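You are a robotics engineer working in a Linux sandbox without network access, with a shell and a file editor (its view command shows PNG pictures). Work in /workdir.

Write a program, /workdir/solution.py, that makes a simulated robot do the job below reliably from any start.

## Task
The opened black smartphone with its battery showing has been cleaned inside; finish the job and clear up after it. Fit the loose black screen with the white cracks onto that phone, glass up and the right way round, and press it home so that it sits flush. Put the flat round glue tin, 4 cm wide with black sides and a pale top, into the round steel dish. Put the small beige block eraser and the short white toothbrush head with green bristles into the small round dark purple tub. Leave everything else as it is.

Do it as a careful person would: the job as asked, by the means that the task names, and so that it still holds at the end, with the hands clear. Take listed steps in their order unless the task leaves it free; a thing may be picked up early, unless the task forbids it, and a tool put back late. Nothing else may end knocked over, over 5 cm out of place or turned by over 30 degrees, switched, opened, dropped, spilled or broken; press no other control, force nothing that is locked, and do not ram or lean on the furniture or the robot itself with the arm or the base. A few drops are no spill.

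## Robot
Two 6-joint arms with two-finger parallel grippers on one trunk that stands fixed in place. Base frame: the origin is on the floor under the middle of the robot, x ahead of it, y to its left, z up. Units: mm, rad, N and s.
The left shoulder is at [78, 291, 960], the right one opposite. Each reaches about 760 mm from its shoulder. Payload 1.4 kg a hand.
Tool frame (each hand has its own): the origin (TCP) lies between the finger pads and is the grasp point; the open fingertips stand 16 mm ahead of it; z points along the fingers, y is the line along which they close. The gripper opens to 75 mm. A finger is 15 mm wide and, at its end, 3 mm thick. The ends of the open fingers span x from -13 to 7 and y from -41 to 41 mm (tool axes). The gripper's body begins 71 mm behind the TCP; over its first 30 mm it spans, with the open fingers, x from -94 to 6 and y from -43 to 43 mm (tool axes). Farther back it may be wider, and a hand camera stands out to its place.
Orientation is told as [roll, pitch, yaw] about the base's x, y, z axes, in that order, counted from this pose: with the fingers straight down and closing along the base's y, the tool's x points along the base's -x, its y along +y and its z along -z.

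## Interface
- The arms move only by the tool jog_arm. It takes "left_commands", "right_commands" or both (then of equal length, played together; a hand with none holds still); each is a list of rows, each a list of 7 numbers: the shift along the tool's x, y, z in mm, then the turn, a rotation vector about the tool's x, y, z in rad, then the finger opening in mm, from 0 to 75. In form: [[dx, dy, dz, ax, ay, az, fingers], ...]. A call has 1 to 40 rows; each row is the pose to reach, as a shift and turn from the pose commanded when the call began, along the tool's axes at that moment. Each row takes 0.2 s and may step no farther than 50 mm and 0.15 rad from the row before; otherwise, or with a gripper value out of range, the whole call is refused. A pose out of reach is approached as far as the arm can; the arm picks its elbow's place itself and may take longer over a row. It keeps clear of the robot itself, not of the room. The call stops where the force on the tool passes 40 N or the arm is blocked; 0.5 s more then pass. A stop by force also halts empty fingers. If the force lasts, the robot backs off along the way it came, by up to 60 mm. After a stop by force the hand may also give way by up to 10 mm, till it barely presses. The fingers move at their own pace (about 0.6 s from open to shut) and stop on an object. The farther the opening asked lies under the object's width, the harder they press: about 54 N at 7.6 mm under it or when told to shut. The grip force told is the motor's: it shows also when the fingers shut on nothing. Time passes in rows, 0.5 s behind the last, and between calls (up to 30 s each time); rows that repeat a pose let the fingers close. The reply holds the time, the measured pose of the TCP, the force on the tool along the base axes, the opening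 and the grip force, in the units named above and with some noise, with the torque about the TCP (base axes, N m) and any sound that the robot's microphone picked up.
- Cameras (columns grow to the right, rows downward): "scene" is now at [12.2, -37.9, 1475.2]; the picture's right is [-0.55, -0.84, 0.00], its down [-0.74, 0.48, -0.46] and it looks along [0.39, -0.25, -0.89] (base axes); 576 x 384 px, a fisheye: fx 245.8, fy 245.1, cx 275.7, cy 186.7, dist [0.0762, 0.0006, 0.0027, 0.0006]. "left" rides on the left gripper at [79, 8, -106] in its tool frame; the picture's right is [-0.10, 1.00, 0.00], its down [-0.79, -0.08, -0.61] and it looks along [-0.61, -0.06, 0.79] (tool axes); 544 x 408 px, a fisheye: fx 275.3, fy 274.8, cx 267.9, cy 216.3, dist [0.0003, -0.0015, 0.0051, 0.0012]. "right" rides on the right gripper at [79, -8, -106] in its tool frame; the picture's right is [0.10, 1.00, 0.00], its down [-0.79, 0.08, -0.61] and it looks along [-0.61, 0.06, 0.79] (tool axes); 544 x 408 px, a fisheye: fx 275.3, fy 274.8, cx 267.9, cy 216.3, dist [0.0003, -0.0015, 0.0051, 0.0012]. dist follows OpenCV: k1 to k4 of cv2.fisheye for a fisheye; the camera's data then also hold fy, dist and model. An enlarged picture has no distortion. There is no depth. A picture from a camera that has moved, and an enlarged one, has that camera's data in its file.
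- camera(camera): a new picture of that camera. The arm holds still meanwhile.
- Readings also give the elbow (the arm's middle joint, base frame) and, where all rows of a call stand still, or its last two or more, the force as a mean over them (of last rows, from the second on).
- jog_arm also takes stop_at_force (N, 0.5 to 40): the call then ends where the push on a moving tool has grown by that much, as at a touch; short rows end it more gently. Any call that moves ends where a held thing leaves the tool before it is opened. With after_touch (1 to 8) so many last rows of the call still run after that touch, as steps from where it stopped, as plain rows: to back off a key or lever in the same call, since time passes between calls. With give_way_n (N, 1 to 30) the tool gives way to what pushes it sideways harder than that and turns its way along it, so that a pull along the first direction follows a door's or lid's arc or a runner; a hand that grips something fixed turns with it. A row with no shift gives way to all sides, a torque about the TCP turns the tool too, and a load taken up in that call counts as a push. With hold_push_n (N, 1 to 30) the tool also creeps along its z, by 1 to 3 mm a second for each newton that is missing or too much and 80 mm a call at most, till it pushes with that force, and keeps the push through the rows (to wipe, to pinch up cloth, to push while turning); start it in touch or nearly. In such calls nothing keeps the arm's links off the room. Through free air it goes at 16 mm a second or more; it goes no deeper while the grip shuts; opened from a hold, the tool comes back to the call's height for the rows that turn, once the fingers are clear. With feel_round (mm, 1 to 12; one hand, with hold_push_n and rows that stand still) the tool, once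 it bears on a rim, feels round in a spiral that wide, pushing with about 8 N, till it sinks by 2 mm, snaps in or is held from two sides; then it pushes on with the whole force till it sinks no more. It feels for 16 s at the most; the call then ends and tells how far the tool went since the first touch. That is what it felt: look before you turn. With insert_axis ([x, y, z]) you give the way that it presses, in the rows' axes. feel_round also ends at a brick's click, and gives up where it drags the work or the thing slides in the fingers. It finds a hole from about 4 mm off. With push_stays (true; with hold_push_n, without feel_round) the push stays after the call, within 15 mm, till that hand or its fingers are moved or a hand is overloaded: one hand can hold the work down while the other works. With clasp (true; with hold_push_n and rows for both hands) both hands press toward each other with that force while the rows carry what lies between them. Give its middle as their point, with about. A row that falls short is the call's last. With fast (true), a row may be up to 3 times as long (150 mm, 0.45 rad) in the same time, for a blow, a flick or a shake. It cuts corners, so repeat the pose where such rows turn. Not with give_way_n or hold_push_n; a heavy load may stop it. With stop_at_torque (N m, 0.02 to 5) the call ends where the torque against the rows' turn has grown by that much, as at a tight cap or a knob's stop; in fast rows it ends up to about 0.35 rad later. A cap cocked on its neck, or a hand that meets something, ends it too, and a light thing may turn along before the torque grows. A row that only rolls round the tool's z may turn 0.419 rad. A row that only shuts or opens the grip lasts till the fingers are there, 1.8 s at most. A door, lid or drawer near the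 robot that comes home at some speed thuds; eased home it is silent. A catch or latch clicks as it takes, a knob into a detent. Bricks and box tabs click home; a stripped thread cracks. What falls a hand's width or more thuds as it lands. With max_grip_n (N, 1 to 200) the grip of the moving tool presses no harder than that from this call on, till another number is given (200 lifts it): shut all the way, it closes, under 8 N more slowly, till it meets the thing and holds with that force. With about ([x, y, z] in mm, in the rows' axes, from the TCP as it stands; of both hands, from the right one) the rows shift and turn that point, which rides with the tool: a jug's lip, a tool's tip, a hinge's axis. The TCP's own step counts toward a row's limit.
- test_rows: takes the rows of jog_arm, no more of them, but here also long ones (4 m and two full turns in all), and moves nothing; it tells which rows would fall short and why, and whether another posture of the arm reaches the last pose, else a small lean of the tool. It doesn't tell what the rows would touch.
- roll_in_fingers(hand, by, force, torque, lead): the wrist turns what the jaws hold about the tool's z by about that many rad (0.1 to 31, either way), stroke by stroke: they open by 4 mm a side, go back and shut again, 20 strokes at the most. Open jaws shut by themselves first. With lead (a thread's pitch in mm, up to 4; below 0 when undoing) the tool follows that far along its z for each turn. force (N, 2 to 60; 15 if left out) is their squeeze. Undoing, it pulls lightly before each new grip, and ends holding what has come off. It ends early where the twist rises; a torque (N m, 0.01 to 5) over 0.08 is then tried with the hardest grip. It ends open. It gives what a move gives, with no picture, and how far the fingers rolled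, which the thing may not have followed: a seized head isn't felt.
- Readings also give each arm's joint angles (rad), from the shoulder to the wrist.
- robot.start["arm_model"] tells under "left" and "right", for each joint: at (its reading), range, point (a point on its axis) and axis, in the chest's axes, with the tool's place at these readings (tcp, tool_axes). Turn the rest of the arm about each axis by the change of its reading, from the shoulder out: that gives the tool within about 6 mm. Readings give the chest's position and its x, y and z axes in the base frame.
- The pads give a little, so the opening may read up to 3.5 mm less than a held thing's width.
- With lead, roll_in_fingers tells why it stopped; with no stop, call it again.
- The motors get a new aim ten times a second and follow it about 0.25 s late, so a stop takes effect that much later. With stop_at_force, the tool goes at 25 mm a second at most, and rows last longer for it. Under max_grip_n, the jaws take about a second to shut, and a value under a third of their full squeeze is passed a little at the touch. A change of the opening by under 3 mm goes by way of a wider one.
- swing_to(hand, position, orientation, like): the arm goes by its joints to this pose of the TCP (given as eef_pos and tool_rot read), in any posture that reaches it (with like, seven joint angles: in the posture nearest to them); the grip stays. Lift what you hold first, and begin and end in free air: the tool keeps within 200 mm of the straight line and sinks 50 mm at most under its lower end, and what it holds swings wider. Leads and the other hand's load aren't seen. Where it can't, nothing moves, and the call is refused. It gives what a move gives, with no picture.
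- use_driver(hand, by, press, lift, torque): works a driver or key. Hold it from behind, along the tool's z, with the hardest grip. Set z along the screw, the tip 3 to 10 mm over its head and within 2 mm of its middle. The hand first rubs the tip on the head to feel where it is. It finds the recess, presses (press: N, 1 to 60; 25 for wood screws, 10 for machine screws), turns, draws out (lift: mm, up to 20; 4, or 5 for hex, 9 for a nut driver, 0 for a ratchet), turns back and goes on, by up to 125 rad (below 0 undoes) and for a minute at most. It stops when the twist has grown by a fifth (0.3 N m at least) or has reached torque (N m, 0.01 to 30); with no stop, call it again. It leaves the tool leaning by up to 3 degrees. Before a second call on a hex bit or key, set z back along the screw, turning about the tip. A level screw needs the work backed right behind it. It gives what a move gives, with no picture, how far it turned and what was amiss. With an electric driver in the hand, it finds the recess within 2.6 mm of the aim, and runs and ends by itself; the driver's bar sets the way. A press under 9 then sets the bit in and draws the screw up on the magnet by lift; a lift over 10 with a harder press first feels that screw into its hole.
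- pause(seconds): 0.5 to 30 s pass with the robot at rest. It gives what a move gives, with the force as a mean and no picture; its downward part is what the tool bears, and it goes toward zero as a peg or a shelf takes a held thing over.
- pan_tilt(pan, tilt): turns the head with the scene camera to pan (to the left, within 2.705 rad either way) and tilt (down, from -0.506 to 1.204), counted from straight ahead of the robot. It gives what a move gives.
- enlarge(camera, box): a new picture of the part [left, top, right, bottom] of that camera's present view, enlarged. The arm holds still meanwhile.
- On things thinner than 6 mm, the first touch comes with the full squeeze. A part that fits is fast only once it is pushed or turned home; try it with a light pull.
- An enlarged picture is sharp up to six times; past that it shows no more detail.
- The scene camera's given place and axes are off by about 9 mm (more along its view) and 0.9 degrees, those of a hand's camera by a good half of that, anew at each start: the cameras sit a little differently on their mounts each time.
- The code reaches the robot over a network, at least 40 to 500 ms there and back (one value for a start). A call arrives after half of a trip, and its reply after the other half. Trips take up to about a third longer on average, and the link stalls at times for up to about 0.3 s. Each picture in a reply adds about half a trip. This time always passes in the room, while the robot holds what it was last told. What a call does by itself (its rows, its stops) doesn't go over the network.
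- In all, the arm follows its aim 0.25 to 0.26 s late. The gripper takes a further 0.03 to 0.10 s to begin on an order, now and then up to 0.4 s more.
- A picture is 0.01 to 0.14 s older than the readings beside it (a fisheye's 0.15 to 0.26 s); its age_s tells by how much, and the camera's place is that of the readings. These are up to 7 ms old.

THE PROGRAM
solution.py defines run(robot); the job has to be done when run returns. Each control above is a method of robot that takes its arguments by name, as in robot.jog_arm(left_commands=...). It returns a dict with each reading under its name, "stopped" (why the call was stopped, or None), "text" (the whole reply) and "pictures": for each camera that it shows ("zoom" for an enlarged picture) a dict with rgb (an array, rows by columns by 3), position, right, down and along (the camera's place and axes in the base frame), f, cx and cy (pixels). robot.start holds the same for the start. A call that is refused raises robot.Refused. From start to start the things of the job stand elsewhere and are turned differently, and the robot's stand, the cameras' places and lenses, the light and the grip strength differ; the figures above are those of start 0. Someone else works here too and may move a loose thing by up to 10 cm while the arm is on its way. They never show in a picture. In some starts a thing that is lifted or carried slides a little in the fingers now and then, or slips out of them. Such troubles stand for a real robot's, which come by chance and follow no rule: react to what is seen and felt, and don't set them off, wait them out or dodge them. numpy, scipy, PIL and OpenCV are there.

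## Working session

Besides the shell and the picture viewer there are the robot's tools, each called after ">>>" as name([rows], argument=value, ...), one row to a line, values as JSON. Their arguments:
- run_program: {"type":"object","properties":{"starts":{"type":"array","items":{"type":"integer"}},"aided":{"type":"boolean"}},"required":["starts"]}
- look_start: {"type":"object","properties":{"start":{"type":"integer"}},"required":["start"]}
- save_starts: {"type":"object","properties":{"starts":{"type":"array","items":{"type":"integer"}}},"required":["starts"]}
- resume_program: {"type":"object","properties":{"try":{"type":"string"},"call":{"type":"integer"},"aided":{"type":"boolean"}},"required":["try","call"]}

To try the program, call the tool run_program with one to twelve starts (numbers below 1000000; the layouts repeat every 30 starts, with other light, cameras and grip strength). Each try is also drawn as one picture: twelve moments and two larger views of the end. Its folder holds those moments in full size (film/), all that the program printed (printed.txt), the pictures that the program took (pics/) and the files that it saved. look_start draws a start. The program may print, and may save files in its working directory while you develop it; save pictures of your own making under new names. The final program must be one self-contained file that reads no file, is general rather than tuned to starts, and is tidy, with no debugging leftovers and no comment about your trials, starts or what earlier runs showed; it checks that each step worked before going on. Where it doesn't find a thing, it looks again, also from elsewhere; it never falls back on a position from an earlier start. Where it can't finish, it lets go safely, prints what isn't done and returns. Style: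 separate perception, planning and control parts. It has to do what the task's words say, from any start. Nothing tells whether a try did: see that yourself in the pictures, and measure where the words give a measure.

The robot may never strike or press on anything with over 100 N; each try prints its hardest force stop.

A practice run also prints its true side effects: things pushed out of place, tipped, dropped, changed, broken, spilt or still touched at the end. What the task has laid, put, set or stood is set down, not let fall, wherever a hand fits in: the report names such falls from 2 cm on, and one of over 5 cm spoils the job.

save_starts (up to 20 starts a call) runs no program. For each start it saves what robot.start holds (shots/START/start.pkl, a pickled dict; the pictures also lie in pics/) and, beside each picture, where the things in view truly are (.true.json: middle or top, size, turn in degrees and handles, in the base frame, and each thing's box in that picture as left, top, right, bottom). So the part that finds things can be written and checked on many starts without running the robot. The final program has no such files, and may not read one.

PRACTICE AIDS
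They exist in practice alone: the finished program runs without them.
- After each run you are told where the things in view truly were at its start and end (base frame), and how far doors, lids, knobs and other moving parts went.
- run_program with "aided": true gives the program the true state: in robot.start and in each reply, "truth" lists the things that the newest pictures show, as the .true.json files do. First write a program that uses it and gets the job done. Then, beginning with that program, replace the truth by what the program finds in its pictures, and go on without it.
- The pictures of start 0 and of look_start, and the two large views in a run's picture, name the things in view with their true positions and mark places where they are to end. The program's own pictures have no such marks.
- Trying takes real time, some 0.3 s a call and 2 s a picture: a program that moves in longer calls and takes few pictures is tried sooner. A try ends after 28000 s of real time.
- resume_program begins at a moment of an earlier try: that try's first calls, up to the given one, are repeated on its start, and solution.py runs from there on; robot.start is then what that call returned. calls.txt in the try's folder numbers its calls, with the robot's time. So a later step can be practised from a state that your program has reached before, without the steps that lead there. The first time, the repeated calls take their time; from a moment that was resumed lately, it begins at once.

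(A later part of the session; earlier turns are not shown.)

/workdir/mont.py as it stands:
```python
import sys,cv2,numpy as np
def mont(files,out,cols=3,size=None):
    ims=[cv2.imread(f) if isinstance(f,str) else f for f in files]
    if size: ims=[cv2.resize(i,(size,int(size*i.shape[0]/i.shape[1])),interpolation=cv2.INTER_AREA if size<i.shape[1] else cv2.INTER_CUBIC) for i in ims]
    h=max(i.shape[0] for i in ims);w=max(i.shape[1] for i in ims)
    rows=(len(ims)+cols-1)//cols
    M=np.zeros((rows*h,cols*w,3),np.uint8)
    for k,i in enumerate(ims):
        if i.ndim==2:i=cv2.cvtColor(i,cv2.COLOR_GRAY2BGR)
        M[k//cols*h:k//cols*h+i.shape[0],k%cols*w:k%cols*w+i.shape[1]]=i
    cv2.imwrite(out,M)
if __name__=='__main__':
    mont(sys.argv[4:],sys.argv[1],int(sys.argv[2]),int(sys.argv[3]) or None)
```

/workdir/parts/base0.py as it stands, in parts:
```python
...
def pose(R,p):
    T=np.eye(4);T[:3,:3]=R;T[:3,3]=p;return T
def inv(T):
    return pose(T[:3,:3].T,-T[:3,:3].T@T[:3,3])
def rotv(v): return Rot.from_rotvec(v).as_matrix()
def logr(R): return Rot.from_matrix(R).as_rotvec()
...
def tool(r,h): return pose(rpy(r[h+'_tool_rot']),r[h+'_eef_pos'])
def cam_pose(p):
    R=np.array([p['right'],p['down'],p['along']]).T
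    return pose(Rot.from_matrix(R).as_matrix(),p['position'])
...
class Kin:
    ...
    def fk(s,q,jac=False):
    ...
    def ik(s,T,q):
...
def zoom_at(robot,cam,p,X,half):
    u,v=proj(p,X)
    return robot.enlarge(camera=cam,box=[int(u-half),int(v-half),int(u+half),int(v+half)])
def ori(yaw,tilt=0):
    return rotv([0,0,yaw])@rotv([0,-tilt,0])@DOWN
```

>>> run_program(starts=[1])

```text
start 1: the program ran to its end; ended at 18 s after 23 calls; force stops 0; side effects: none; picture: runs/006_start1/film.png
truly, at the start (base frame, mm): cracked phone middle [459.0, -44.0, 766.0], turned -93.0 degrees; UV glue tin middle [465.0, 95.0, 768.0], turned -90.0 degrees; screw dish top [658.0, 35.0, 784.0], turned -90.0 degrees; rubber eraser middle [581.0, -55.0, 773.0], turned -90.0 degrees; screw tub middle [396.0, 93.0, 780.0], turned -3.0 degrees; toothbrush head middle [523.0, 94.0, 769.0], turned -43.0 degrees; steel spatula middle [408.0, -204.0, 765.0], turned 54.0 degrees; cracked screen middle [383.0, -40.0, 765.0], turned -92.0 degrees; black tweezers arm middle [446.0, -199.0, 767.0], turned to 3.0 degrees (shut 3.0, open 0.0); black tweezers middle [453.0, -195.0, 764.0], turned 29.0 degrees; glue crumb middle [397.0, -269.0, 764.0], turned -90.0 degrees; phone battery middle [458.0, -54.0, 766.0], turned -93.0 degrees; glue syringe plunger middle [467.0, -208.0, 766.0], slid to 0.0 (shut 0.0, open 19.0); tape wad middle [391.0, 292.0, 761.0], turned -90.0 degrees; glue syringe middle [499.0, -189.0, 766.0], turned -150.0 degrees; flux syringe plunger middle [437.0, -290.0, 766.0], slid to 0.0 (shut 0.0, open 19.0)
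truly, at the end (base frame, mm): cracked phone middle [459.0, -44.0, 766.0], turned -93.0 degrees; UV glue tin middle [465.0, 95.0, 768.0], turned -90.0 degrees; screw dish top [658.0, 35.0, 784.0], turned -90.0 degrees; rubber eraser middle [581.0, -55.0, 773.0], turned -90.0 degrees; screw tub middle [396.0, 93.0, 780.0], turned -3.0 degrees; toothbrush head middle [523.0, 94.0, 769.0], turned -43.0 degrees; cracked screen middle [383.0, -40.0, 765.0], turned -92.0 degrees; phone battery middle [458.0, -54.0, 766.0], turned -93.0 degrees; plastic disc middle [541.0, -30.0, 763.0], turned -90.0 degrees; steel spatula middle [408.0, -204.0, 765.0], turned 54.0 degrees; camera bezel middle [547.0, 4.0, 764.0], turned -90.0 degrees; eject pin middle [554.0, -48.0, 763.0], turned 100.0 degrees; black tweezers arm middle [446.0, -199.0, 767.0], turned to 3.0 degrees (shut 3.0, open 0.0); black tweezers middle [453.0, -195.0, 764.0], turned 29.0 degrees; memory card middle [561.0, -84.0, 763.0], turned -90.0 degrees; plastic pry disc middle [570.0, -21.0, 766.0], turned -90.0 degrees
truly, parts that move: black tweezers arm turns from 3 (shut) to 0 (open) degrees: 3 at the start, 3 to 3 on the way, 3 at the end; glue syringe plunger slides from 0 (shut) to 19 (open) mm: 0 at the start, 0 to 0 on the way, 0 at the end; flux syringe plunger slides from 0 (shut) to 19 (open) mm: 0 at the start, 0 to 0 on the way, 0 at the end
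left [340, 60, 900] [0.637 0.538 1.458 1.146 1.571 0.637] 1.7978726014685236e-05
    None [337.3, 63.6, 902.1] [0.0, 0.008, -0.005]
right [340, -90, 930] [ 0.454  0.087  1.997  0.704  0.953 -1.003] 0.0001131322581716497
    None [340.7, -89.4, 933.5] [-0.011, -0.698, 1.576]
left [340, 60, 900] [ 0.792  0.521  1.485  1.136  1.571 -0.778] 0.001706826446465119
    None [342.7, 57.8, 894.1] [-0.002, 0.005, -1.342]
right [300, -200, 950] [ 0.41   0.128  1.809  1.205  1.571 -0.09 ] 0.00011644070165377497
    None [298.2, -199.5, 946.6] [0.01, 0.005, 0.513]
left [420, -40, 860] [ 0.818  1.397  0.035  1.536  1.571 -0.754] 12.136999476116802
left [459, -44, 800] [ 0.771  1.485  0.108  1.535  1.571 -0.801] 25.007165086213302
left [383, -40, 800] [ 0.871  1.084  0.9    1.158  1.571 -0.699] 3.629299335784196e-05
    None [377.2, -27.0, 821.8] [0.014, -0.009, -1.544]
```

```bash
cd /workdir; ls runs/006_start1/pics/*zoom.png; python3 mont.py v/a.png 2 0 $(ls runs/006_start1/pics/*_zoom.png | head -4); python3 mont.py v/b.png 2 0 $(ls runs/006_start1/pics/*_zoom.png | tail -2); cat runs/006_start1/calls.txt | tr '\n' ';'; ls
```

```text
runs/006_start1/pics/002_zoom.png
runs/006_start1/pics/004_zoom.png
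runs/006_start1/pics/009_zoom.png
runs/006_start1/pics/013_zoom.png
runs/006_start1/pics/016_zoom.png
runs/006_start1/pics/018_zoom.png
runs/006_start1/pics/020_zoom.png
runs/006_start1/pics/024_zoom.png
runs/006_start1/pics/026_zoom.png
1 1.8 s pan_tilt;2 1.8 s enlarge;3 3.9 s pan_tilt;4 3.9 s enlarge;5 5.7 s jog_arm;6 9.5 s jog_arm;7 9.5 s camera;8 9.6 s enlarge;9 12.8 s jog_arm;10 12.9 s camera;11 12.9 s enlarge;12 15.9 s jog_arm;13 16.0 s camera;14 16.1 s enlarge;15 16.2 s camera;16 16.3 s enlarge;17 16.4 s camera;18 16.4 s enlarge;19 18.1 s jog_arm;20 18.1 s camera;21 18.2 s enlarge;22 18.3 s camera;23 18.4 s enlarge;NOTES.md
mont.py
parts
pics
runs
shots
solution.py
start0
tab.py
v
```

View /workdir/v/a.png

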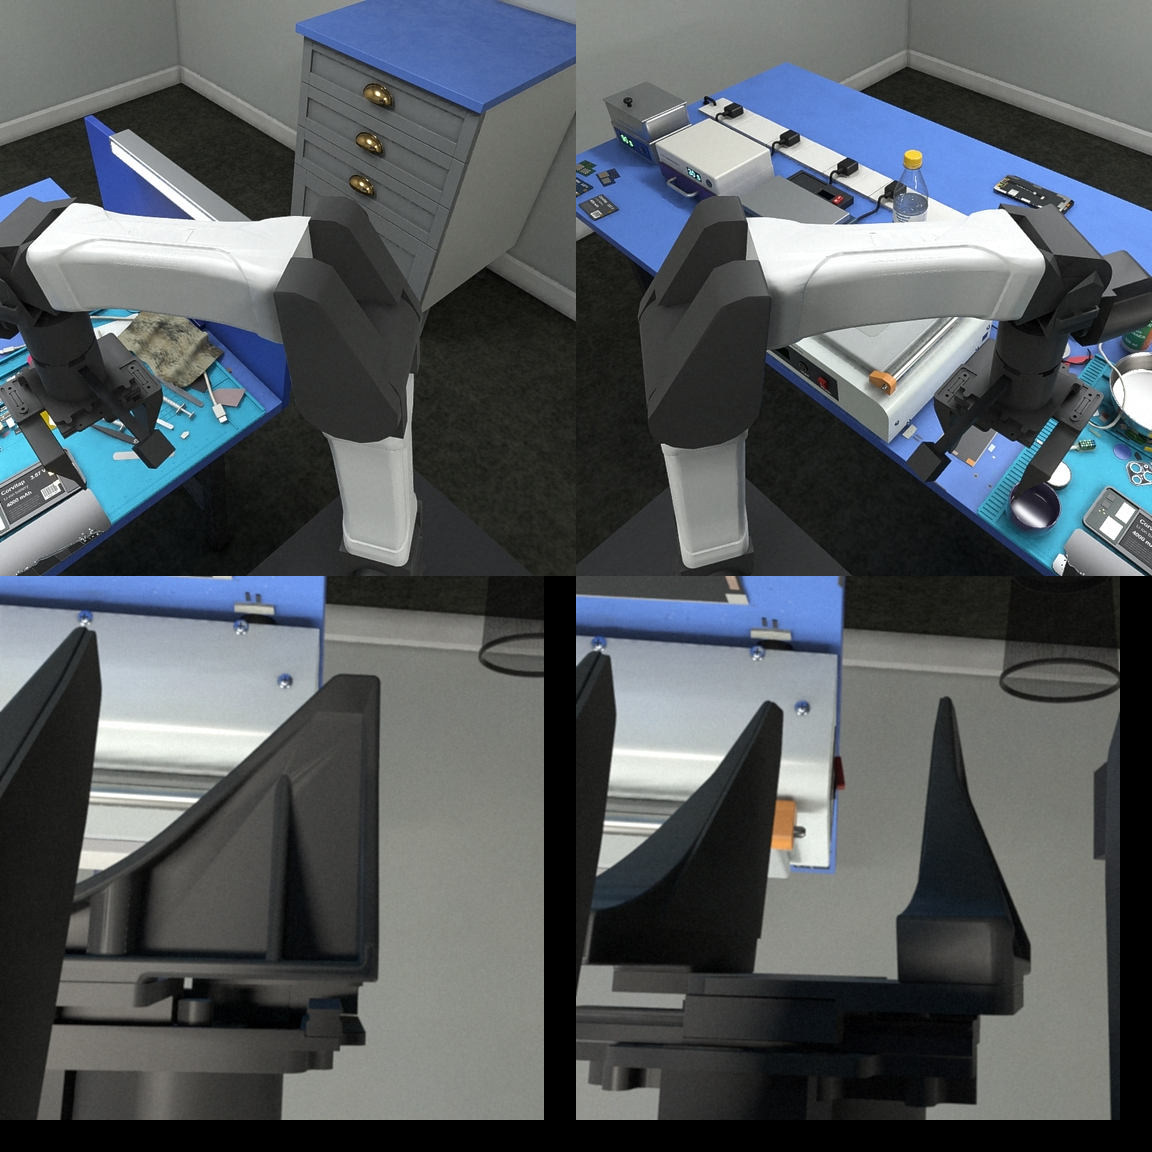

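View /workdir/v/b.png

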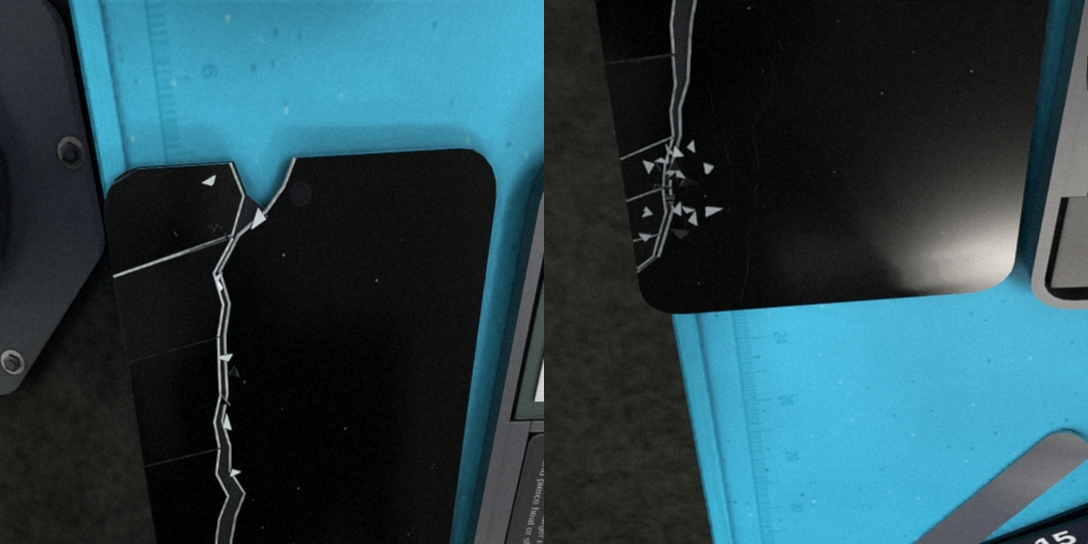

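```bash
cd /workdir; ls runs/006_start1; python3 - <<'E'
import pickle,glob,json
for f in sorted(glob.glob('runs/006_start1/pics/*.json')):
    d=json.load(open(f)); print(f[-14:],d['position'],d['along'],d['f'],d.get('age_s'))
E
cat runs/006_start1/printed.txt | tail -5
```

```text
calls.txt
film
film.png
log.pkl
pics
printed.txt
solution.py
/000_left.json [221.5, 150.1, 1093.2] [0.6045, -0.0631, -0.7941] 275.3 0.176
000_right.json [224.2, -143.6, 1092.8] [0.6089, 0.0678, -0.7904] 275.3 0.242
000_scene.json [44.3, 39.3, 1516.5] [0.7508, 0.3267, -0.574] 245.8 0.187
/002_zoom.json [22.5, -57.8, 1498.8] [0.5336, -0.4501, -0.716] 565.2 0.166
/004_zoom.json [22.7, 57.6, 1498.8] [0.5348, 0.4487, -0.716] 570.9 0.175
008_right.json [347.5, -217.7, 964.4] [-0.0562, 0.9751, -0.2147] 275.3 0.232
/009_zoom.json [347.5, -217.7, 964.4] [-0.0562, 0.9751, -0.2147] 915.1 0.246
012_right.json [347.4, -217.9, 964.3] [-0.056, 0.9751, -0.2148] 275.3 0.238
/013_zoom.json [347.4, -217.9, 964.3] [-0.056, 0.9751, -0.2148] 932.1 0.229
/015_left.json [332.1, 137.0, 1000.7] [0.0775, -0.6023, -0.7945] 275.3 0.198
/016_zoom.json [332.1, 137.0, 1000.7] [0.0775, -0.6023, -0.7945] 437.0 0.178
/017_left.json [332.1, 137.0, 1000.7] [0.0775, -0.6023, -0.7945] 275.3 0.178
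/018_zoom.json [332.1, 137.0, 1000.7] [0.0775, -0.6023, -0.7945] 755.0 0.202
/019_left.json [332.1, 137.0, 1000.7] [0.0775, -0.6023, -0.7945] 275.3 0.192
/020_zoom.json [332.1, 137.0, 1000.7] [0.0775, -0.6024, -0.7945] 1064.1 0.205
/023_left.json [381.3, 54.4, 927.4] [-0.0321, -0.6174, -0.786] 275.3 0.193
/024_zoom.json [381.3, 54.4, 927.4] [-0.032, -0.6175, -0.7859] 734.0 0.184
/025_left.json [381.3, 54.4, 927.4] [-0.032, -0.6175, -0.7859] 275.3 0.174
/026_zoom.json [381.3, 54.4, 927.4] [-0.032, -0.6175, -0.7859] 1186.4 0.198
    None [298.2, -199.5, 946.6] [0.01, 0.005, 0.513]
left [420, -40, 860] [ 0.818  1.397  0.035  1.536  1.571 -0.754] 12.136999476116802
left [459, -44, 800] [ 0.771  1.485  0.108  1.535  1.571 -0.801] 25.007165086213302
left [383, -40, 800] [ 0.871  1.084  0.9    1.158  1.571 -0.699] 3.629299335784196e-05
    None [377.2, -27.0, 821.8] [0.014, -0.009, -1.544]
```

```bash
cd /workdir; python3 - <<'E'
import pickle,cv2,numpy as np
from mont import mont
ims=[]
for s,c in [(25,'scene'),(25,'right'),(14,'scene'),(24,'scene')]:
    d=pickle.load(open(f'shots/{s}/start.pkl','rb'))
    ims.append(cv2.cvtColor(d['pictures'][c]['rgb'],cv2.COLOR_RGB2BGR))
mont(ims,'v/a.png',2)
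E
```

```text
(no output)
```

View /workdir/v/a.png

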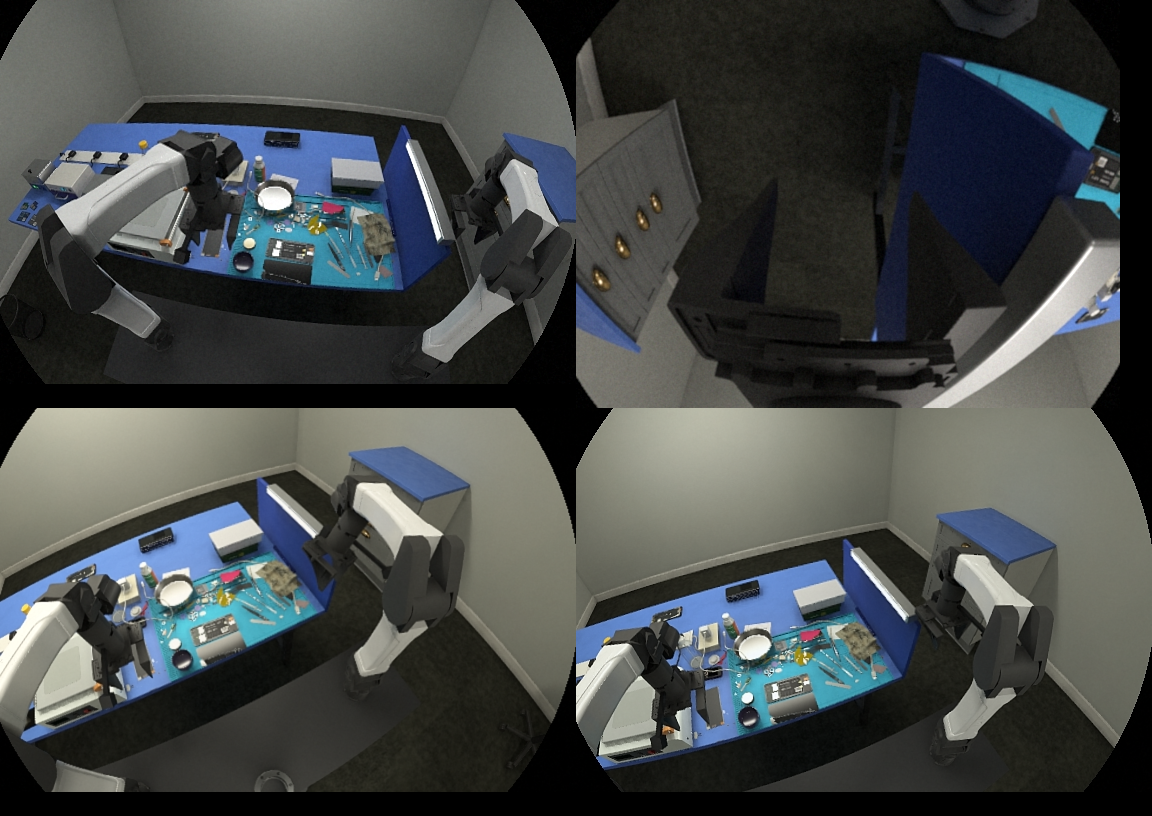

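```bash
cd /workdir; cat > t1.py <<'E'
exec(open('parts/base0.py').read())
def ray(p,u,v):
    x=(u-p['cx'])/p['f'];y=(v-p['cy'])/p['fy'];td=np.hypot(x,y);k=p['dist'];th=td
    for _ in range(20): th=td/(1+k[0]*th**2+k[1]*th**4+k[2]*th**6+k[3]*th**8)
    c=np.array([np.sin(th)*x/td,np.sin(th)*y/td,np.cos(th)])
    return cam_pose(p)[:3,:3]@c
d=pickle.load(open('shots/25/start.pkl','rb'));p=d['pictures']['scene']
def hit(p,u,v,ax,val):
    r=ray(p,u,v);return p['position']+r*(val-p['position'][ax])/r[ax]
a=hit(p,403,289,2,760);print(a)
print(hit(p,448,256,1,a[1]),hit(p,447,241,1,a[1]),hit(p,403,125,1,a[1]),hit(p,412,140,1,a[1]))
K=Kin(d,'right')
for r_ in [120,150,180,210,240]:
  for z in (900,950,1000):
    print(r_,z,K.ik(pose(ori(0),[60+r_-43,-300,z]),[0,0.1,1.7,1.3,1.57,0]))
E
python3 t1.py
```

```text
[ 305.995 -362.933  760.   ]
[ 294.073 -362.933 1020.015] [ 328.33  -362.933 1031.602] [ 818.175 -362.933 1024.788] [ 710.059 -362.933 1037.25 ]
120 900 (array([ 0.   , -0.597,  2.559,  1.179,  1.571,  0.   ]), np.float64(0.00031842489995536586))
120 950 (array([ 0.   , -0.608,  2.365,  1.385,  1.571,  0.   ]), np.float64(3.139925610210756e-05))
120 1000 (array([ 0.   , -0.578,  2.151,  1.536,  1.571,  0.   ]), np.float64(10.135211217151676))
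150 900 (array([ 0.   , -0.449,  2.49 ,  1.101,  1.571,  0.   ]), np.float64(3.846369976296212e-05))
150 950 (array([ 0.   , -0.477,  2.305,  1.314,  1.571,  0.   ]), np.float64(0.000762932334302682))
150 1000 (array([ 0.   , -0.461,  2.097,  1.506,  1.571,  0.   ]), np.float64(0.00013724626545674002))
180 900 (array([ 0.   , -0.312,  2.408,  1.046,  1.571,  0.   ]), np.float64(1.4634228355463995e-06))
180 950 (array([ 0.   , -0.35 ,  2.231,  1.261,  1.571,  0.   ]), np.float64(0.00010195111949753288))
180 1000 (array([ 0.   , -0.345,  2.029,  1.457,  1.571,  0.   ]), np.float64(1.5984848722852487e-05))
210 900 (array([ 0.   , -0.185,  2.315,  1.012,  1.571,  0.   ]), np.float64(9.845619603497719e-06))
210 950 (array([ 0.   , -0.229,  2.146,  1.224,  1.571,  0.   ]), np.float64(1.0893693386066497e-05))
210 1000 (array([ 0.   , -0.23 ,  1.948,  1.423,  1.571,  0.   ]), np.float64(0.0006775544005712784))
240 900 (array([ 0.   , -0.065,  2.212,  0.995,  1.571,  0.   ]), np.float64(2.054231769328286e-05))
240 950 (array([ 0.   , -0.111,  2.049,  1.203,  1.571,  0.   ]), np.float64(0.00016453587687355347))
240 1000 (array([ 0.   , -0.116,  1.855,  1.403,  1.571,  0.   ]), np.float64(9.06379421359944e-05))
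```

```bash
cd /workdir
cat >> parts/base0.py <<'E'
class Arm:
    def __init__(s,robot,h):
        s.robot=robot;s.h=h;s.K=Kin(robot.start,h);s.r=robot.start
        s.cmd=tool(s.r,h);s.qc=s.q();s.w=75
    def q(s):
        return s.K.ik(tool(s.r,s.h),np.array(s.r[s.h+'_joint angles'])[s.K.idx])[0]
    def send(s,poses,w=None,**k):
        w=s.w=s.w if w is None else w
        for i in range(0,len(poses),40):
            part=poses[i:i+40];I=inv(s.cmd)
            rows=[[*map(float,(I@T)[:3,3]),*map(float,logr((I@T)[:3,:3])),float(w)] for T in part]
            s.r=s.robot.jog_arm(**{s.h+'_commands':rows},**k)
            s.cmd=part[-1];s.qc=s.K.ik(s.cmd,s.q())[0]
            extra=[l for l in s.r['text'].split('\n') if not l.startswith(('clock','left_','right_','chest','head pan')) and 'joints allow' not in l]
            if extra or s.r['stopped']: print('!!',s.r['stopped'],extra)
        return s.r
    def line(s,T,step=35,turn=0.12,n=None,hold=0,**k):
        D=inv(s.cmd)@T;v=logr(D[:3,:3]);p=D[:3,3]
        n=n or int(max(1,np.ceil(np.linalg.norm(p)/step),np.ceil(np.linalg.norm(v)/turn)))
        return s.send([s.cmd@pose(rotv(v*i/n),p*i/n) for i in range(1,n+1)]+[T]*hold,**k)
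    def joints(s,*qs,**k):
        poses=[];q0=s.qc
        for q in qs:
            n=1
            while True:
                P=[s.K.fk(q0+(q-q0)*i/n) for i in range(n+1)]
                if all(np.linalg.norm(a[:3,3]-b[:3,3])<40 and np.linalg.norm(logr(a[:3,:3].T@b[:3,:3]))<0.13 for a,b in zip(P,P[1:])):break
                n+=1
            poses+=P[1:];q0=q
        return s.send(poses,**k)
    def park(s,first=False):
        if first:
            T=s.cmd.copy();T[0,3]=min(T[0,3],200);s.line(T)
        q=np.array([s.qc[0],-0.35,1.55,1.35,1.571,0.]);q2=q.copy();q2[0]=0
        s.joints(q,q2)
    def reach(s,T):
        side=1 if s.h=='left' else -1
        az=-side*np.arctan2(T[1,3]-side*300,T[0,3]-60)
        q,e=s.K.ik(T,[az,0.6,1.2,1.2,1.571,0]);assert e<1,(q,e)
        q1=s.qc.copy();q1[0]=q[0]
        s.joints(q1,q)
E
cat > parts/e3.py <<'E'
def run(robot):
    L=Arm(robot,'left');A=Arm(robot,'right');log={'start':robot.start,'zoom':[],'play':[]}
    L.park(True);A.park(True)
    print(tool(A.r,'left')[:3,3],tool(A.r,'right')[:3,3])
    robot.pan_tilt(pan=0.0,tilt=1.0)
    p=robot.camera(camera='scene')['pictures']['scene'];log['scene']=p
    log['tiles']=[zoom_at(robot,'scene',p,X,55)['pictures']['zoom'] for X in [(420,90,763),(420,-100,763),(600,90,763),(600,-100,763)]]
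    h='right'
    def look(pts,half):
        r=robot.camera(camera=h);p=r['pictures'][h]
        log['zoom'].append((A.r,p,[zoom_at(robot,h,p,X,half)['pictures']['zoom'] for X in pts]))
    A.reach(pose(ori(np.pi/2-0.05),[440,-44,900]))
    look([(420,-40,765)],130)
    A.line(pose(ori(np.pi/2-0.05),[459,-44,805]),hold=1)
    look([(459,-44,770)],150)
    look([(425,-115,770),(490,-115,770),(459,30,770)],45)
    rng=np.random.default_rng(0)
    T0=pose(ori(np.pi/2-0.05),[430,-44,815]);A.line(T0,hold=1)
    q0=A.K.ik(T0,A.qc)[0];q=q0.copy()
    for i in range(40):
        if i%4==0: q=q0+rng.uniform(-1,1,6)*0.025;d=rng.uniform(-1,1,6)*0.003
        else: q=q+d
        A.line(A.K.fk(q),n=2,hold=1)
        r=robot.pause(seconds=0.5)
        z=robot.enlarge(camera=h,box=[130,50,410,330])['pictures']['zoom']
        log['play'].append((q.copy(),A.r,r,z))
    pickle.dump(log,open('log.pkl','wb'))
E
cat parts/base0.py parts/e3.py > solution.py
```

```text
(no output)
```

>>> run_program(starts=[0])

```text
start 0: the program crashed; ended at 19 s after 13 calls; force stops 0; side effects: none; picture: runs/007_start0/film.png
truly, at the start (base frame, mm): cracked phone middle [459.0, -44.0, 766.0], turned -93.0 degrees; UV glue tin middle [465.0, 95.0, 768.0], turned -90.0 degrees; screw dish top [658.0, 35.0, 784.0], turned -90.0 degrees; rubber eraser middle [581.0, -55.0, 773.0], turned -90.0 degrees; screw tub middle [386.0, 94.0, 781.0], turned 5.0 degrees; toothbrush head middle [523.0, 94.0, 769.0], turned -43.0 degrees; tape wad middle [391.0, 292.0, 761.0], turned -90.0 degrees; abrasive pad middle [408.0, -363.0, 767.0], turned -91.0 degrees; data plug middle [391.0, -330.0, 768.0], turned 165.0 degrees; backlight panel middle [476.0, 225.0, 761.0],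 turned -177.0 degrees; glue crumb middle [397.0, -269.0, 764.0], turned -90.0 degrees; laminator power switch middle [347.0, 425.0, 809.0], turned to -12.0 degrees (shut -12.0, open 12.0); back film middle [469.0, -346.0, 766.0], turned -90.0 degrees; cracked screen middle [383.0, -40.0, 765.0], turned -92.0 degrees; flux syringe plunger middle [437.0, -290.0, 766.0], slid to 0.0 (shut 0.0, open 19.0); steel tweezers arm middle [463.0, -308.0, 767.0], turned to 3.0 degrees (shut 3.0, open 0.0)
truly, at the end (base frame, mm): cracked phone middle [459.0, -44.0, 766.0], turned -93.0 degrees; UV glue tin middle [465.0, 95.0, 768.0], turned -90.0 degrees; screw dish top [658.0, 35.0, 784.0], turned -90.0 degrees; rubber eraser middle [581.0, -55.0, 773.0], turned -90.0 degrees; screw tub middle [386.0, 94.0, 781.0], turned 5.0 degrees; toothbrush head middle [523.0, 94.0, 769.0], turned -43.0 degrees; phone battery middle [458.0, -54.0, 766.0], turned -93.0 degrees; cracked screen middle [383.0, -40.0, 765.0], turned -92.0 degrees; plastic disc middle [541.0, -30.0, 763.0], turned -90.0 degrees; eject pin middle [554.0, -47.0, 763.0], turned 100.0 degrees; camera bezel middle [547.0, 4.0, 764.0], turned -90.0 degrees; plastic pry disc middle [570.0, -21.0, 766.0], turned -90.0 degrees; memory card middle [561.0, -84.0, 763.0], turned -90.0 degrees; moisture tab middle [571.0, -41.0, 763.0], turned -102.0 degrees; liner strip middle [568.0, -65.0, 763.0], turned -90.0 degrees; pull tab middle [571.0, -2.0, 763.0], turned -90.0 degrees
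truly, parts that move: laminator power switch turns from -12 (shut) to 12 (open) degrees: -12 at the start, -12 to -12 on the way, -12 at the end; flux syringe plunger slides from 0 (shut) to 19 (open) mm: 0 at the start, 0 to 0 on the way, 0 at the end; steel tweezers arm turns from 3 (shut) to 0 (open) degrees: 3 at the start, 3 to 3 on the way, 3 at the end; laminator lid turns from 0 (shut) to 100 (open) degrees: -0 at the start, -0 to -0 on the way, -0 at the end; laminator start button slides from 0 (shut) to 2 (open) mm: -0 at the start, -0 to -0 on the way, -0 at the end
[ 294.9  300.3 1126.9] [ 293.7 -301.1 1126.8]
Traceback (most recent call last):
  File "solution.py", line 113, in run
    look([(420,-40,765)],130)
    ~~~~^^^^^^^^^^^^^^^^^^^^^
  File "solution.py", line 111, in look
    log['zoom'].append((A.r,p,[zoom_at(robot,h,p,X,half)['pictures']['zoom'] for X in pts]))
                               ~~~~~~~^^^^^^^^^^^^^^^^^^
  File "solution.py", line 57, in zoom_at
    return robot.enlarge(camera=cam,box=[int(u-half),int(v-half),int(u+half),int(v+half)])
           ~~~~~~~~~~~~~^^^^^^^^^^^^^^^^^^^^^^^^^^^^^^^^^^^^^^^^^^^^^^^^^^^^^^^^^^^^^^^^^^
Refused: -1 is not a number from 0 to 408
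```

```bash
cd /workdir; python3 - <<'E'
s=open('parts/base0.py').read()
s=s.replace("""    return robot.enlarge(camera=cam,box=[int(u-half),int(v-half),int(u+half),int(v+half)])""","""    H,W=p['rgb'].shape[:2];u=np.clip(u,half,W-half);v=np.clip(v,half,H-half)
    return robot.enlarge(camera=cam,box=[int(u-half),int(v-half),int(u+half),int(v+half)])""")
open('parts/base0.py','w').write(s)
E
cat parts/base0.py parts/e3.py > solution.py
```

```text
(no output)
```

>>> run_program(starts=[0])

```text
start 0: the program ran to its end; ended at 157 s after 141 calls; force stops 0; side effects: none; picture: runs/008_start0/film.png
truly, at the start (base frame, mm): cracked phone middle [459.0, -44.0, 766.0], turned -93.0 degrees; UV glue tin middle [465.0, 95.0, 768.0], turned -90.0 degrees; screw dish top [658.0, 35.0, 784.0], turned -90.0 degrees; rubber eraser middle [581.0, -55.0, 773.0], turned -90.0 degrees; screw tub middle [386.0, 94.0, 781.0], turned 5.0 degrees; toothbrush head middle [523.0, 94.0, 769.0], turned -43.0 degrees; tape wad middle [391.0, 292.0, 761.0], turned -90.0 degrees; abrasive pad middle [408.0, -363.0, 767.0], turned -91.0 degrees; data plug middle [391.0, -330.0, 768.0], turned 165.0 degrees; backlight panel middle [476.0, 225.0, 761.0], turned -177.0 degrees; glue crumb middle [397.0, -269.0, 764.0], turned -90.0 degrees; laminator power switch middle [347.0, 425.0, 809.0], turned to -12.0 degrees (shut -12.0, open 12.0); back film middle [469.0, -346.0, 766.0], turned -90.0 degrees; cracked screen middle [383.0, -40.0, 765.0], turned -92.0 degrees; flux syringe plunger middle [437.0, -290.0, 766.0], slid to 0.0 (shut 0.0, open 19.0); steel tweezers arm middle [463.0, -308.0, 767.0], turned to 3.0 degrees (shut 3.0, open 0.0)
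truly, at the end (base frame, mm): cracked phone middle [459.0, -44.0, 766.0], turned -93.0 degrees; UV glue tin middle [465.0, 95.0, 768.0], turned -90.0 degrees; screw dish top [658.0, 35.0, 784.0], turned -90.0 degrees; rubber eraser middle [581.0, -55.0, 773.0], turned -90.0 degrees; screw tub middle [386.0, 94.0, 781.0], turned 5.0 degrees; toothbrush head middle [523.0, 94.0, 769.0], turned -43.0 degrees; phone battery middle [458.0, -54.0, 766.0], turned -93.0 degrees; cracked screen middle [383.0, -40.0, 765.0], turned -92.0 degrees; plastic disc middle [541.0, -30.0, 763.0], turned -90.0 degrees; eject pin middle [554.0, -47.0, 763.0], turned 100.0 degrees; camera bezel middle [547.0, 4.0, 764.0], turned -90.0 degrees; memory card middle [561.0, -84.0, 763.0], turned -90.0 degrees; liner strip middle [568.0, -65.0, 763.0], turned -90.0 degrees; moisture tab middle [571.0, -41.0, 763.0], turned -102.0 degrees; plastic pry disc middle [570.0, -21.0, 766.0], turned -90.0 degrees; glue tab middle [571.0, -88.0, 763.0], turned -90.0 degrees
truly, parts that move: laminator power switch turns from -12 (shut) to 12 (open) degrees: -12 at the start, -12 to -12 on the way, -12 at the end; flux syringe plunger slides from 0 (shut) to 19 (open) mm: 0 at the start, 0 to 0 on the way, 0 at the end; steel tweezers arm turns from 3 (shut) to 0 (open) degrees: 3 at the start, 3 to 3 on the way, 3 at the end; laminator lid turns from 0 (shut) to 100 (open) degrees: -0 at the start, -0 to -0 on the way, -0 at the end; laminator start button slides from 0 (shut) to 2 (open) mm: -0 at the start, -0 to -0 on the way, -0 at the end
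[ 294.1  300.2 1128. ] [ 294.  -301.2 1127.5]
```

```bash
cd /workdir; cat > t2.py <<'E'
exec(open('parts/base0.py').read())
from mont import mont
log=pickle.load(open('runs/008_start0/log.pkl','rb'))
bgr=lambda p:cv2.cvtColor(p['rgb'],cv2.COLOR_RGB2BGR)
Z=[z for _,p,zs in log['zoom'] for z in zs]
mont([bgr(z) for z in Z]+[bgr(log['zoom'][1][1])],'v/a.png',3)
K=Kin(log['start'],'right')
prev=None
for q,r0,r,z in log['play']:
    qm=K.ik(tool(r,'right'),q)[0];qr=np.array(r['right_joint angles'])[K.idx]
    if prev is not None: print('dcmd',np.round((q-prev[0])*1e3,1),'dq',np.round((qm-prev[1])*1e3,1),'lead',np.round((q-qm)*1e3,1),'rd',np.round((qr-qm)*1e3,1).max(),np.round(np.array(r['right_eef_pos'])-r0['right_eef_pos'],1))
    prev=(q,qm)
E
python3 t2.py
```

```text
dcmd [ 0.6  1.4  0.3  2.6  1.9 -3. ] dq [ 1.6 -2.8  5.7 -6.8  6.2 -0.5] lead [  2.2 -13.2   0.6   0.6   1.6   1.6] rd 2.0 [0. 0. 0.]
dcmd [ 0.6  1.4  0.3  2.6  1.9 -3. ] dq [-0.   0.6 -1.7  6.  -0.5  1. ] lead [  2.9 -12.5   2.5  -2.8   4.   -2.3] rd 1.0 [0.1 0.  0.1]
dcmd [ 0.6  1.4  0.3  2.6  1.9 -3. ] dq [ 0.1 -0.5 -0.   1.1 -0.8 -3.9] lead [  3.4 -10.6   2.8  -1.3   6.7  -1.4] rd 1.9 [0.  0.  0.1]
dcmd [  9.1 -15.9  33.6   0.1  -3.2  -9.6] dq [10.2 -5.1 24.7  1.4  3.7 -6. ] lead [  2.4 -21.5  11.7  -2.5  -0.2  -5.1] rd 1.2 [-0.1 -0.2 -0.2]
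dcmd [-1.2 -0.5 -2.8 -2.3  1.   0.9] dq [-1.  -0.8  0.5  3.8 -0.5 -0.9] lead [  2.1 -21.2   8.4  -8.6   1.4  -3.2] rd 1.5 [ 0.  -0.1 -0.1]
dcmd [-1.2 -0.5 -2.8 -2.3  1.   0.9] dq [ -1.2  -6.1   6.6 -10.4  -0.5   0.8] lead [  2.1 -15.5  -1.   -0.5   2.9  -3.1] rd 2.1 [0.1 0.  0.1]
dcmd [-1.2 -0.5 -2.8 -2.3  1.   0.9] dq [ 0.5  1.  -7.5  4.3  2.   0.4] lead [  0.5 -17.    3.6  -7.    1.9  -2.7] rd 1.1 [0.1 0.  0.1]
dcmd [ -8.5  18.9  21.9  47.  -12.    2.8] dq [-5.8  1.3  8.3 45.2 -6.5 -0.2] lead [-2.2  0.6 17.2 -5.2 -3.6  0.3] rd 1.3 [ 0.  -0.1  0. ]
dcmd [ 1.1 -0.7 -2.2  1.3  0.2 -1.1] dq [ 0.3  0.9  0.3  1.  -0.6  0.3] lead [-1.4 -1.  14.8 -4.9 -2.8 -1.1] rd 2.3 [ 0.  -0.1 -0.1]
dcmd [ 1.1 -0.7 -2.2  1.3  0.2 -1.1] dq [ 0.3 -1.5 11.8 -6.8 -0.5  0.4] lead [-0.6 -0.2  0.8  3.2 -2.1 -2.7] rd 2.3 [0. 0. 0.]
dcmd [ 1.1 -0.7 -2.2  1.3  0.2 -1.1] dq [-0.7  0.7 -1.3  2.1 -1.3 -0.6] lead [ 1.2 -1.5 -0.1  2.4 -0.6 -3.2] rd 1.9 [0. 0. 0.]
dcmd [ -9.9  27.3   3.4 -35.1  -6.2 -13. ] dq [ -8.1  16.7  -1.8 -22.4  -6.3 -13.4] lead [ -0.6   9.    5.1 -10.3  -0.5  -2.9] rd 0.8 [ 0.  -0.1 -0.1]
dcmd [ 0.6 -1.  -0.7  2.3 -1.6  0.7] dq [-0.   0.1  0.2 -0.3 -0.   0. ] lead [ 0.   7.9  4.3 -7.7 -2.1 -2.1] rd 0.4 [ 0.   0.  -0.1]
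dcmd [ 0.6 -1.  -0.7  2.3 -1.6  0.7] dq [ 0.5 -1.5  2.8 -3.4 -0.8 -1.5] lead [ 0.1  8.4  0.9 -2.  -2.9  0.2] rd 1.3 [ 0.1 -0.1 -0.1]
dcmd [ 0.6 -1.  -0.7  2.3 -1.6  0.7] dq [ 0.4 -0.5  3.7 -1.  -0.6  0.4] lead [ 0.3  8.  -3.4  1.4 -4.   0.5] rd 2.3 [ 0.   0.  -0.1]
dcmd [-21.8   0.1  -5.4 -12.9  20.2 -15.4] dq [-19.8   0.3  -0.1 -14.2   8.4  -7.9] lead [-1.7  7.8 -8.7  2.7  7.7 -6.9] rd 2.7 [ 0.  -0.1  0. ]
dcmd [-1.  -2.1 -0.3  1.8 -1.6 -2.7] dq [-0.6  2.8 -4.1  2.6  1.5 -0.6] lead [-2.1  2.8 -4.9  1.8  4.6 -9. ] rd 0.2 [0.1 0.  0. ]
dcmd [-1.  -2.1 -0.3  1.8 -1.6 -2.7] dq [-0.5 -0.3 -1.   2.9 -1.3  0.5] lead [ -2.6   1.1  -4.1   0.8   4.3 -12.3] rd 1.1 [0.  0.1 0. ]
dcmd [-1.  -2.1 -0.3  1.8 -1.6 -2.7] dq [-1.   0.3 -2.2  2.6 -0.5 -7. ] lead [-2.6 -1.4 -2.2 -0.   3.2 -8. ] rd 0.7 [0.2 0.  0.3]
dcmd [ 19.  -25.4 -33.9  11.7 -24.   38.7] dq [ 12.5  -8.3 -29.3   9.2 -19.   26.4] lead [  3.9 -18.4  -6.8   2.5  -1.8   4.4] rd 1.5 [0.  0.1 0.1]
dcmd [-1.8  2.7 -0.8 -2.4  0.8  2.6] dq [-0.6  0.7 -2.9 -0.   2.   1.4] lead [  2.6 -16.5  -4.7   0.1  -3.1   5.5] rd 1.3 [0.  0.1 0.1]
dcmd [-1.8  2.7 -0.8 -2.4  0.8  2.6] dq [-0.8 -1.8  1.9 -5.  -0.9  2.3] lead [  1.6 -12.   -7.5   2.8  -1.4   5.8] rd 1.4 [0.  0.  0.1]
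dcmd [-1.8  2.7 -0.8 -2.4  0.8  2.6] dq [-0.7  1.  -2.3  1.3  0.   1.3] lead [  0.4 -10.4  -5.9  -0.8  -0.6   7. ] rd 0.4 [0.1 0.  0.1]
dcmd [ 7.2 29.8 22.9 -0.7 13.8  8.5] dq [ 4.7  8.7  6.2  2.4 10.   7.6] lead [ 2.9 10.8 10.8 -3.9  3.1  7.8] rd 1.6 [-0.1  0.  -0.1]
dcmd [ 2.7 -0.2  1.5 -0.   0.2  1.7] dq [ 0.6  1.3  0.8  1.5 -0.6 -0.4] lead [ 5.   9.3 11.5 -5.4  3.9 10. ] rd 1.2 [-0.1  0.  -0.1]
dcmd [ 2.7 -0.2  1.5 -0.   0.2  1.7] dq [ 2.2 -0.2  2.8 -1.2  1.5  2.2] lead [ 5.5  9.2 10.3 -4.2  2.6  9.5] rd 0.5 [ 0.  -0.1 -0.1]
dcmd [ 2.7 -0.2  1.5 -0.   0.2  1.7] dq [ 3.5 -0.3  6.3 -3.1  0.1  3.5] lead [ 4.7  9.3  5.5 -1.   2.7  7.7] rd 1.1 [ 0.   0.  -0.1]
dcmd [ -9.4 -10.3   5.9  25.4 -25.8 -18.4] dq [ -3.9  -0.2  12.7  25.8 -18.8  -8.8] lead [-0.7 -0.8 -1.2 -1.5 -4.3 -1.9] rd 1.0 [0.  0.2 0.1]
dcmd [ 2.6  2.8 -2.9  2.2  2.9  2.7] dq [ 0.   0.7 -1.3  0.6 -0.   0. ] lead [ 1.8  1.4 -2.9  0.1 -1.4  0.8] rd 0.4 [0.  0.1 0. ]
dcmd [ 2.6  2.8 -2.9  2.2  2.9  2.7] dq [ 1.7  0.1  0.1 -0.3  0.  -0.3] lead [ 2.7  4.  -5.9  2.6  1.4  3.9] rd 1.2 [0.1 0.  0. ]
dcmd [ 2.6  2.8 -2.9  2.2  2.9  2.7] dq [ 0.9 -1.   1.5 -1.2  0.7 -1.1] lead [  4.4   7.9 -10.3   5.9   3.6   7.8] rd 1.6 [0. 0. 0.]
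dcmd [-21.    3.5  17.7 -12.    9.6 -33.1] dq [-13.2   2.   -2.1  -1.6   9.2 -18. ] lead [-3.3  9.4  9.5 -4.5  3.9 -7.3] rd 1.3 [ 0.  -0.1 -0.1]
dcmd [ 1.8  2.5 -1.4  0.2 -0.3  2.6] dq [ 1.1  1.1 -0.8  1.   1.4  1.1] lead [-2.6 10.9  8.8 -5.3  2.2 -5.9] rd 0.9 [ 0.  -0.1 -0.1]
dcmd [ 1.8  2.5 -1.4  0.2 -0.3  2.6] dq [ 0.   1.   1.3 -2.4  0.   0. ] lead [-0.8 12.4  6.1 -2.7  1.8 -3.3] rd 0.5 [ 0.  -0.1 -0.1]
dcmd [ 1.8  2.5 -1.4  0.2 -0.3  2.6] dq [-0.1  0.2  0.9 -0.3 -0.7 -0.1] lead [ 1.2 14.7  3.8 -2.1  2.1 -0.6] rd 0.7 [-0.1 -0.1 -0.1]
dcmd [-10.8 -19.7  -9.6 -40.4  13.  -18.6] dq [ -7.8   1.3  -0.1 -39.4   9.8 -15.2] lead [-1.9 -6.3 -5.6 -3.2  5.3 -4. ] rd 0.7 [0.1 0.  0.2]
dcmd [ 1.5  0.1  2.6 -2.6  2.  -2.6] dq [ 0.5 -1.   0.9 -1.3 -0.1 -1.6] lead [-0.8 -5.2 -3.9 -4.5  7.5 -5. ] rd 1.7 [0.1 0.  0.1]
dcmd [ 1.5  0.1  2.6 -2.6  2.  -2.6] dq [ 0.   1.3 -2.3 -2.2  4.  -4. ] lead [ 0.7 -6.4  1.  -4.9  5.5 -3.6] rd 1.3 [0.1 0.  0. ]
dcmd [ 1.5  0.1  2.6 -2.6  2.  -2.6] dq [ 0.5  0.7 -1.8  1.1 -0.   0.5] lead [ 1.8 -7.1  5.3 -8.6  7.5 -6.7] rd 2.0 [0.1 0.  0.1]
```

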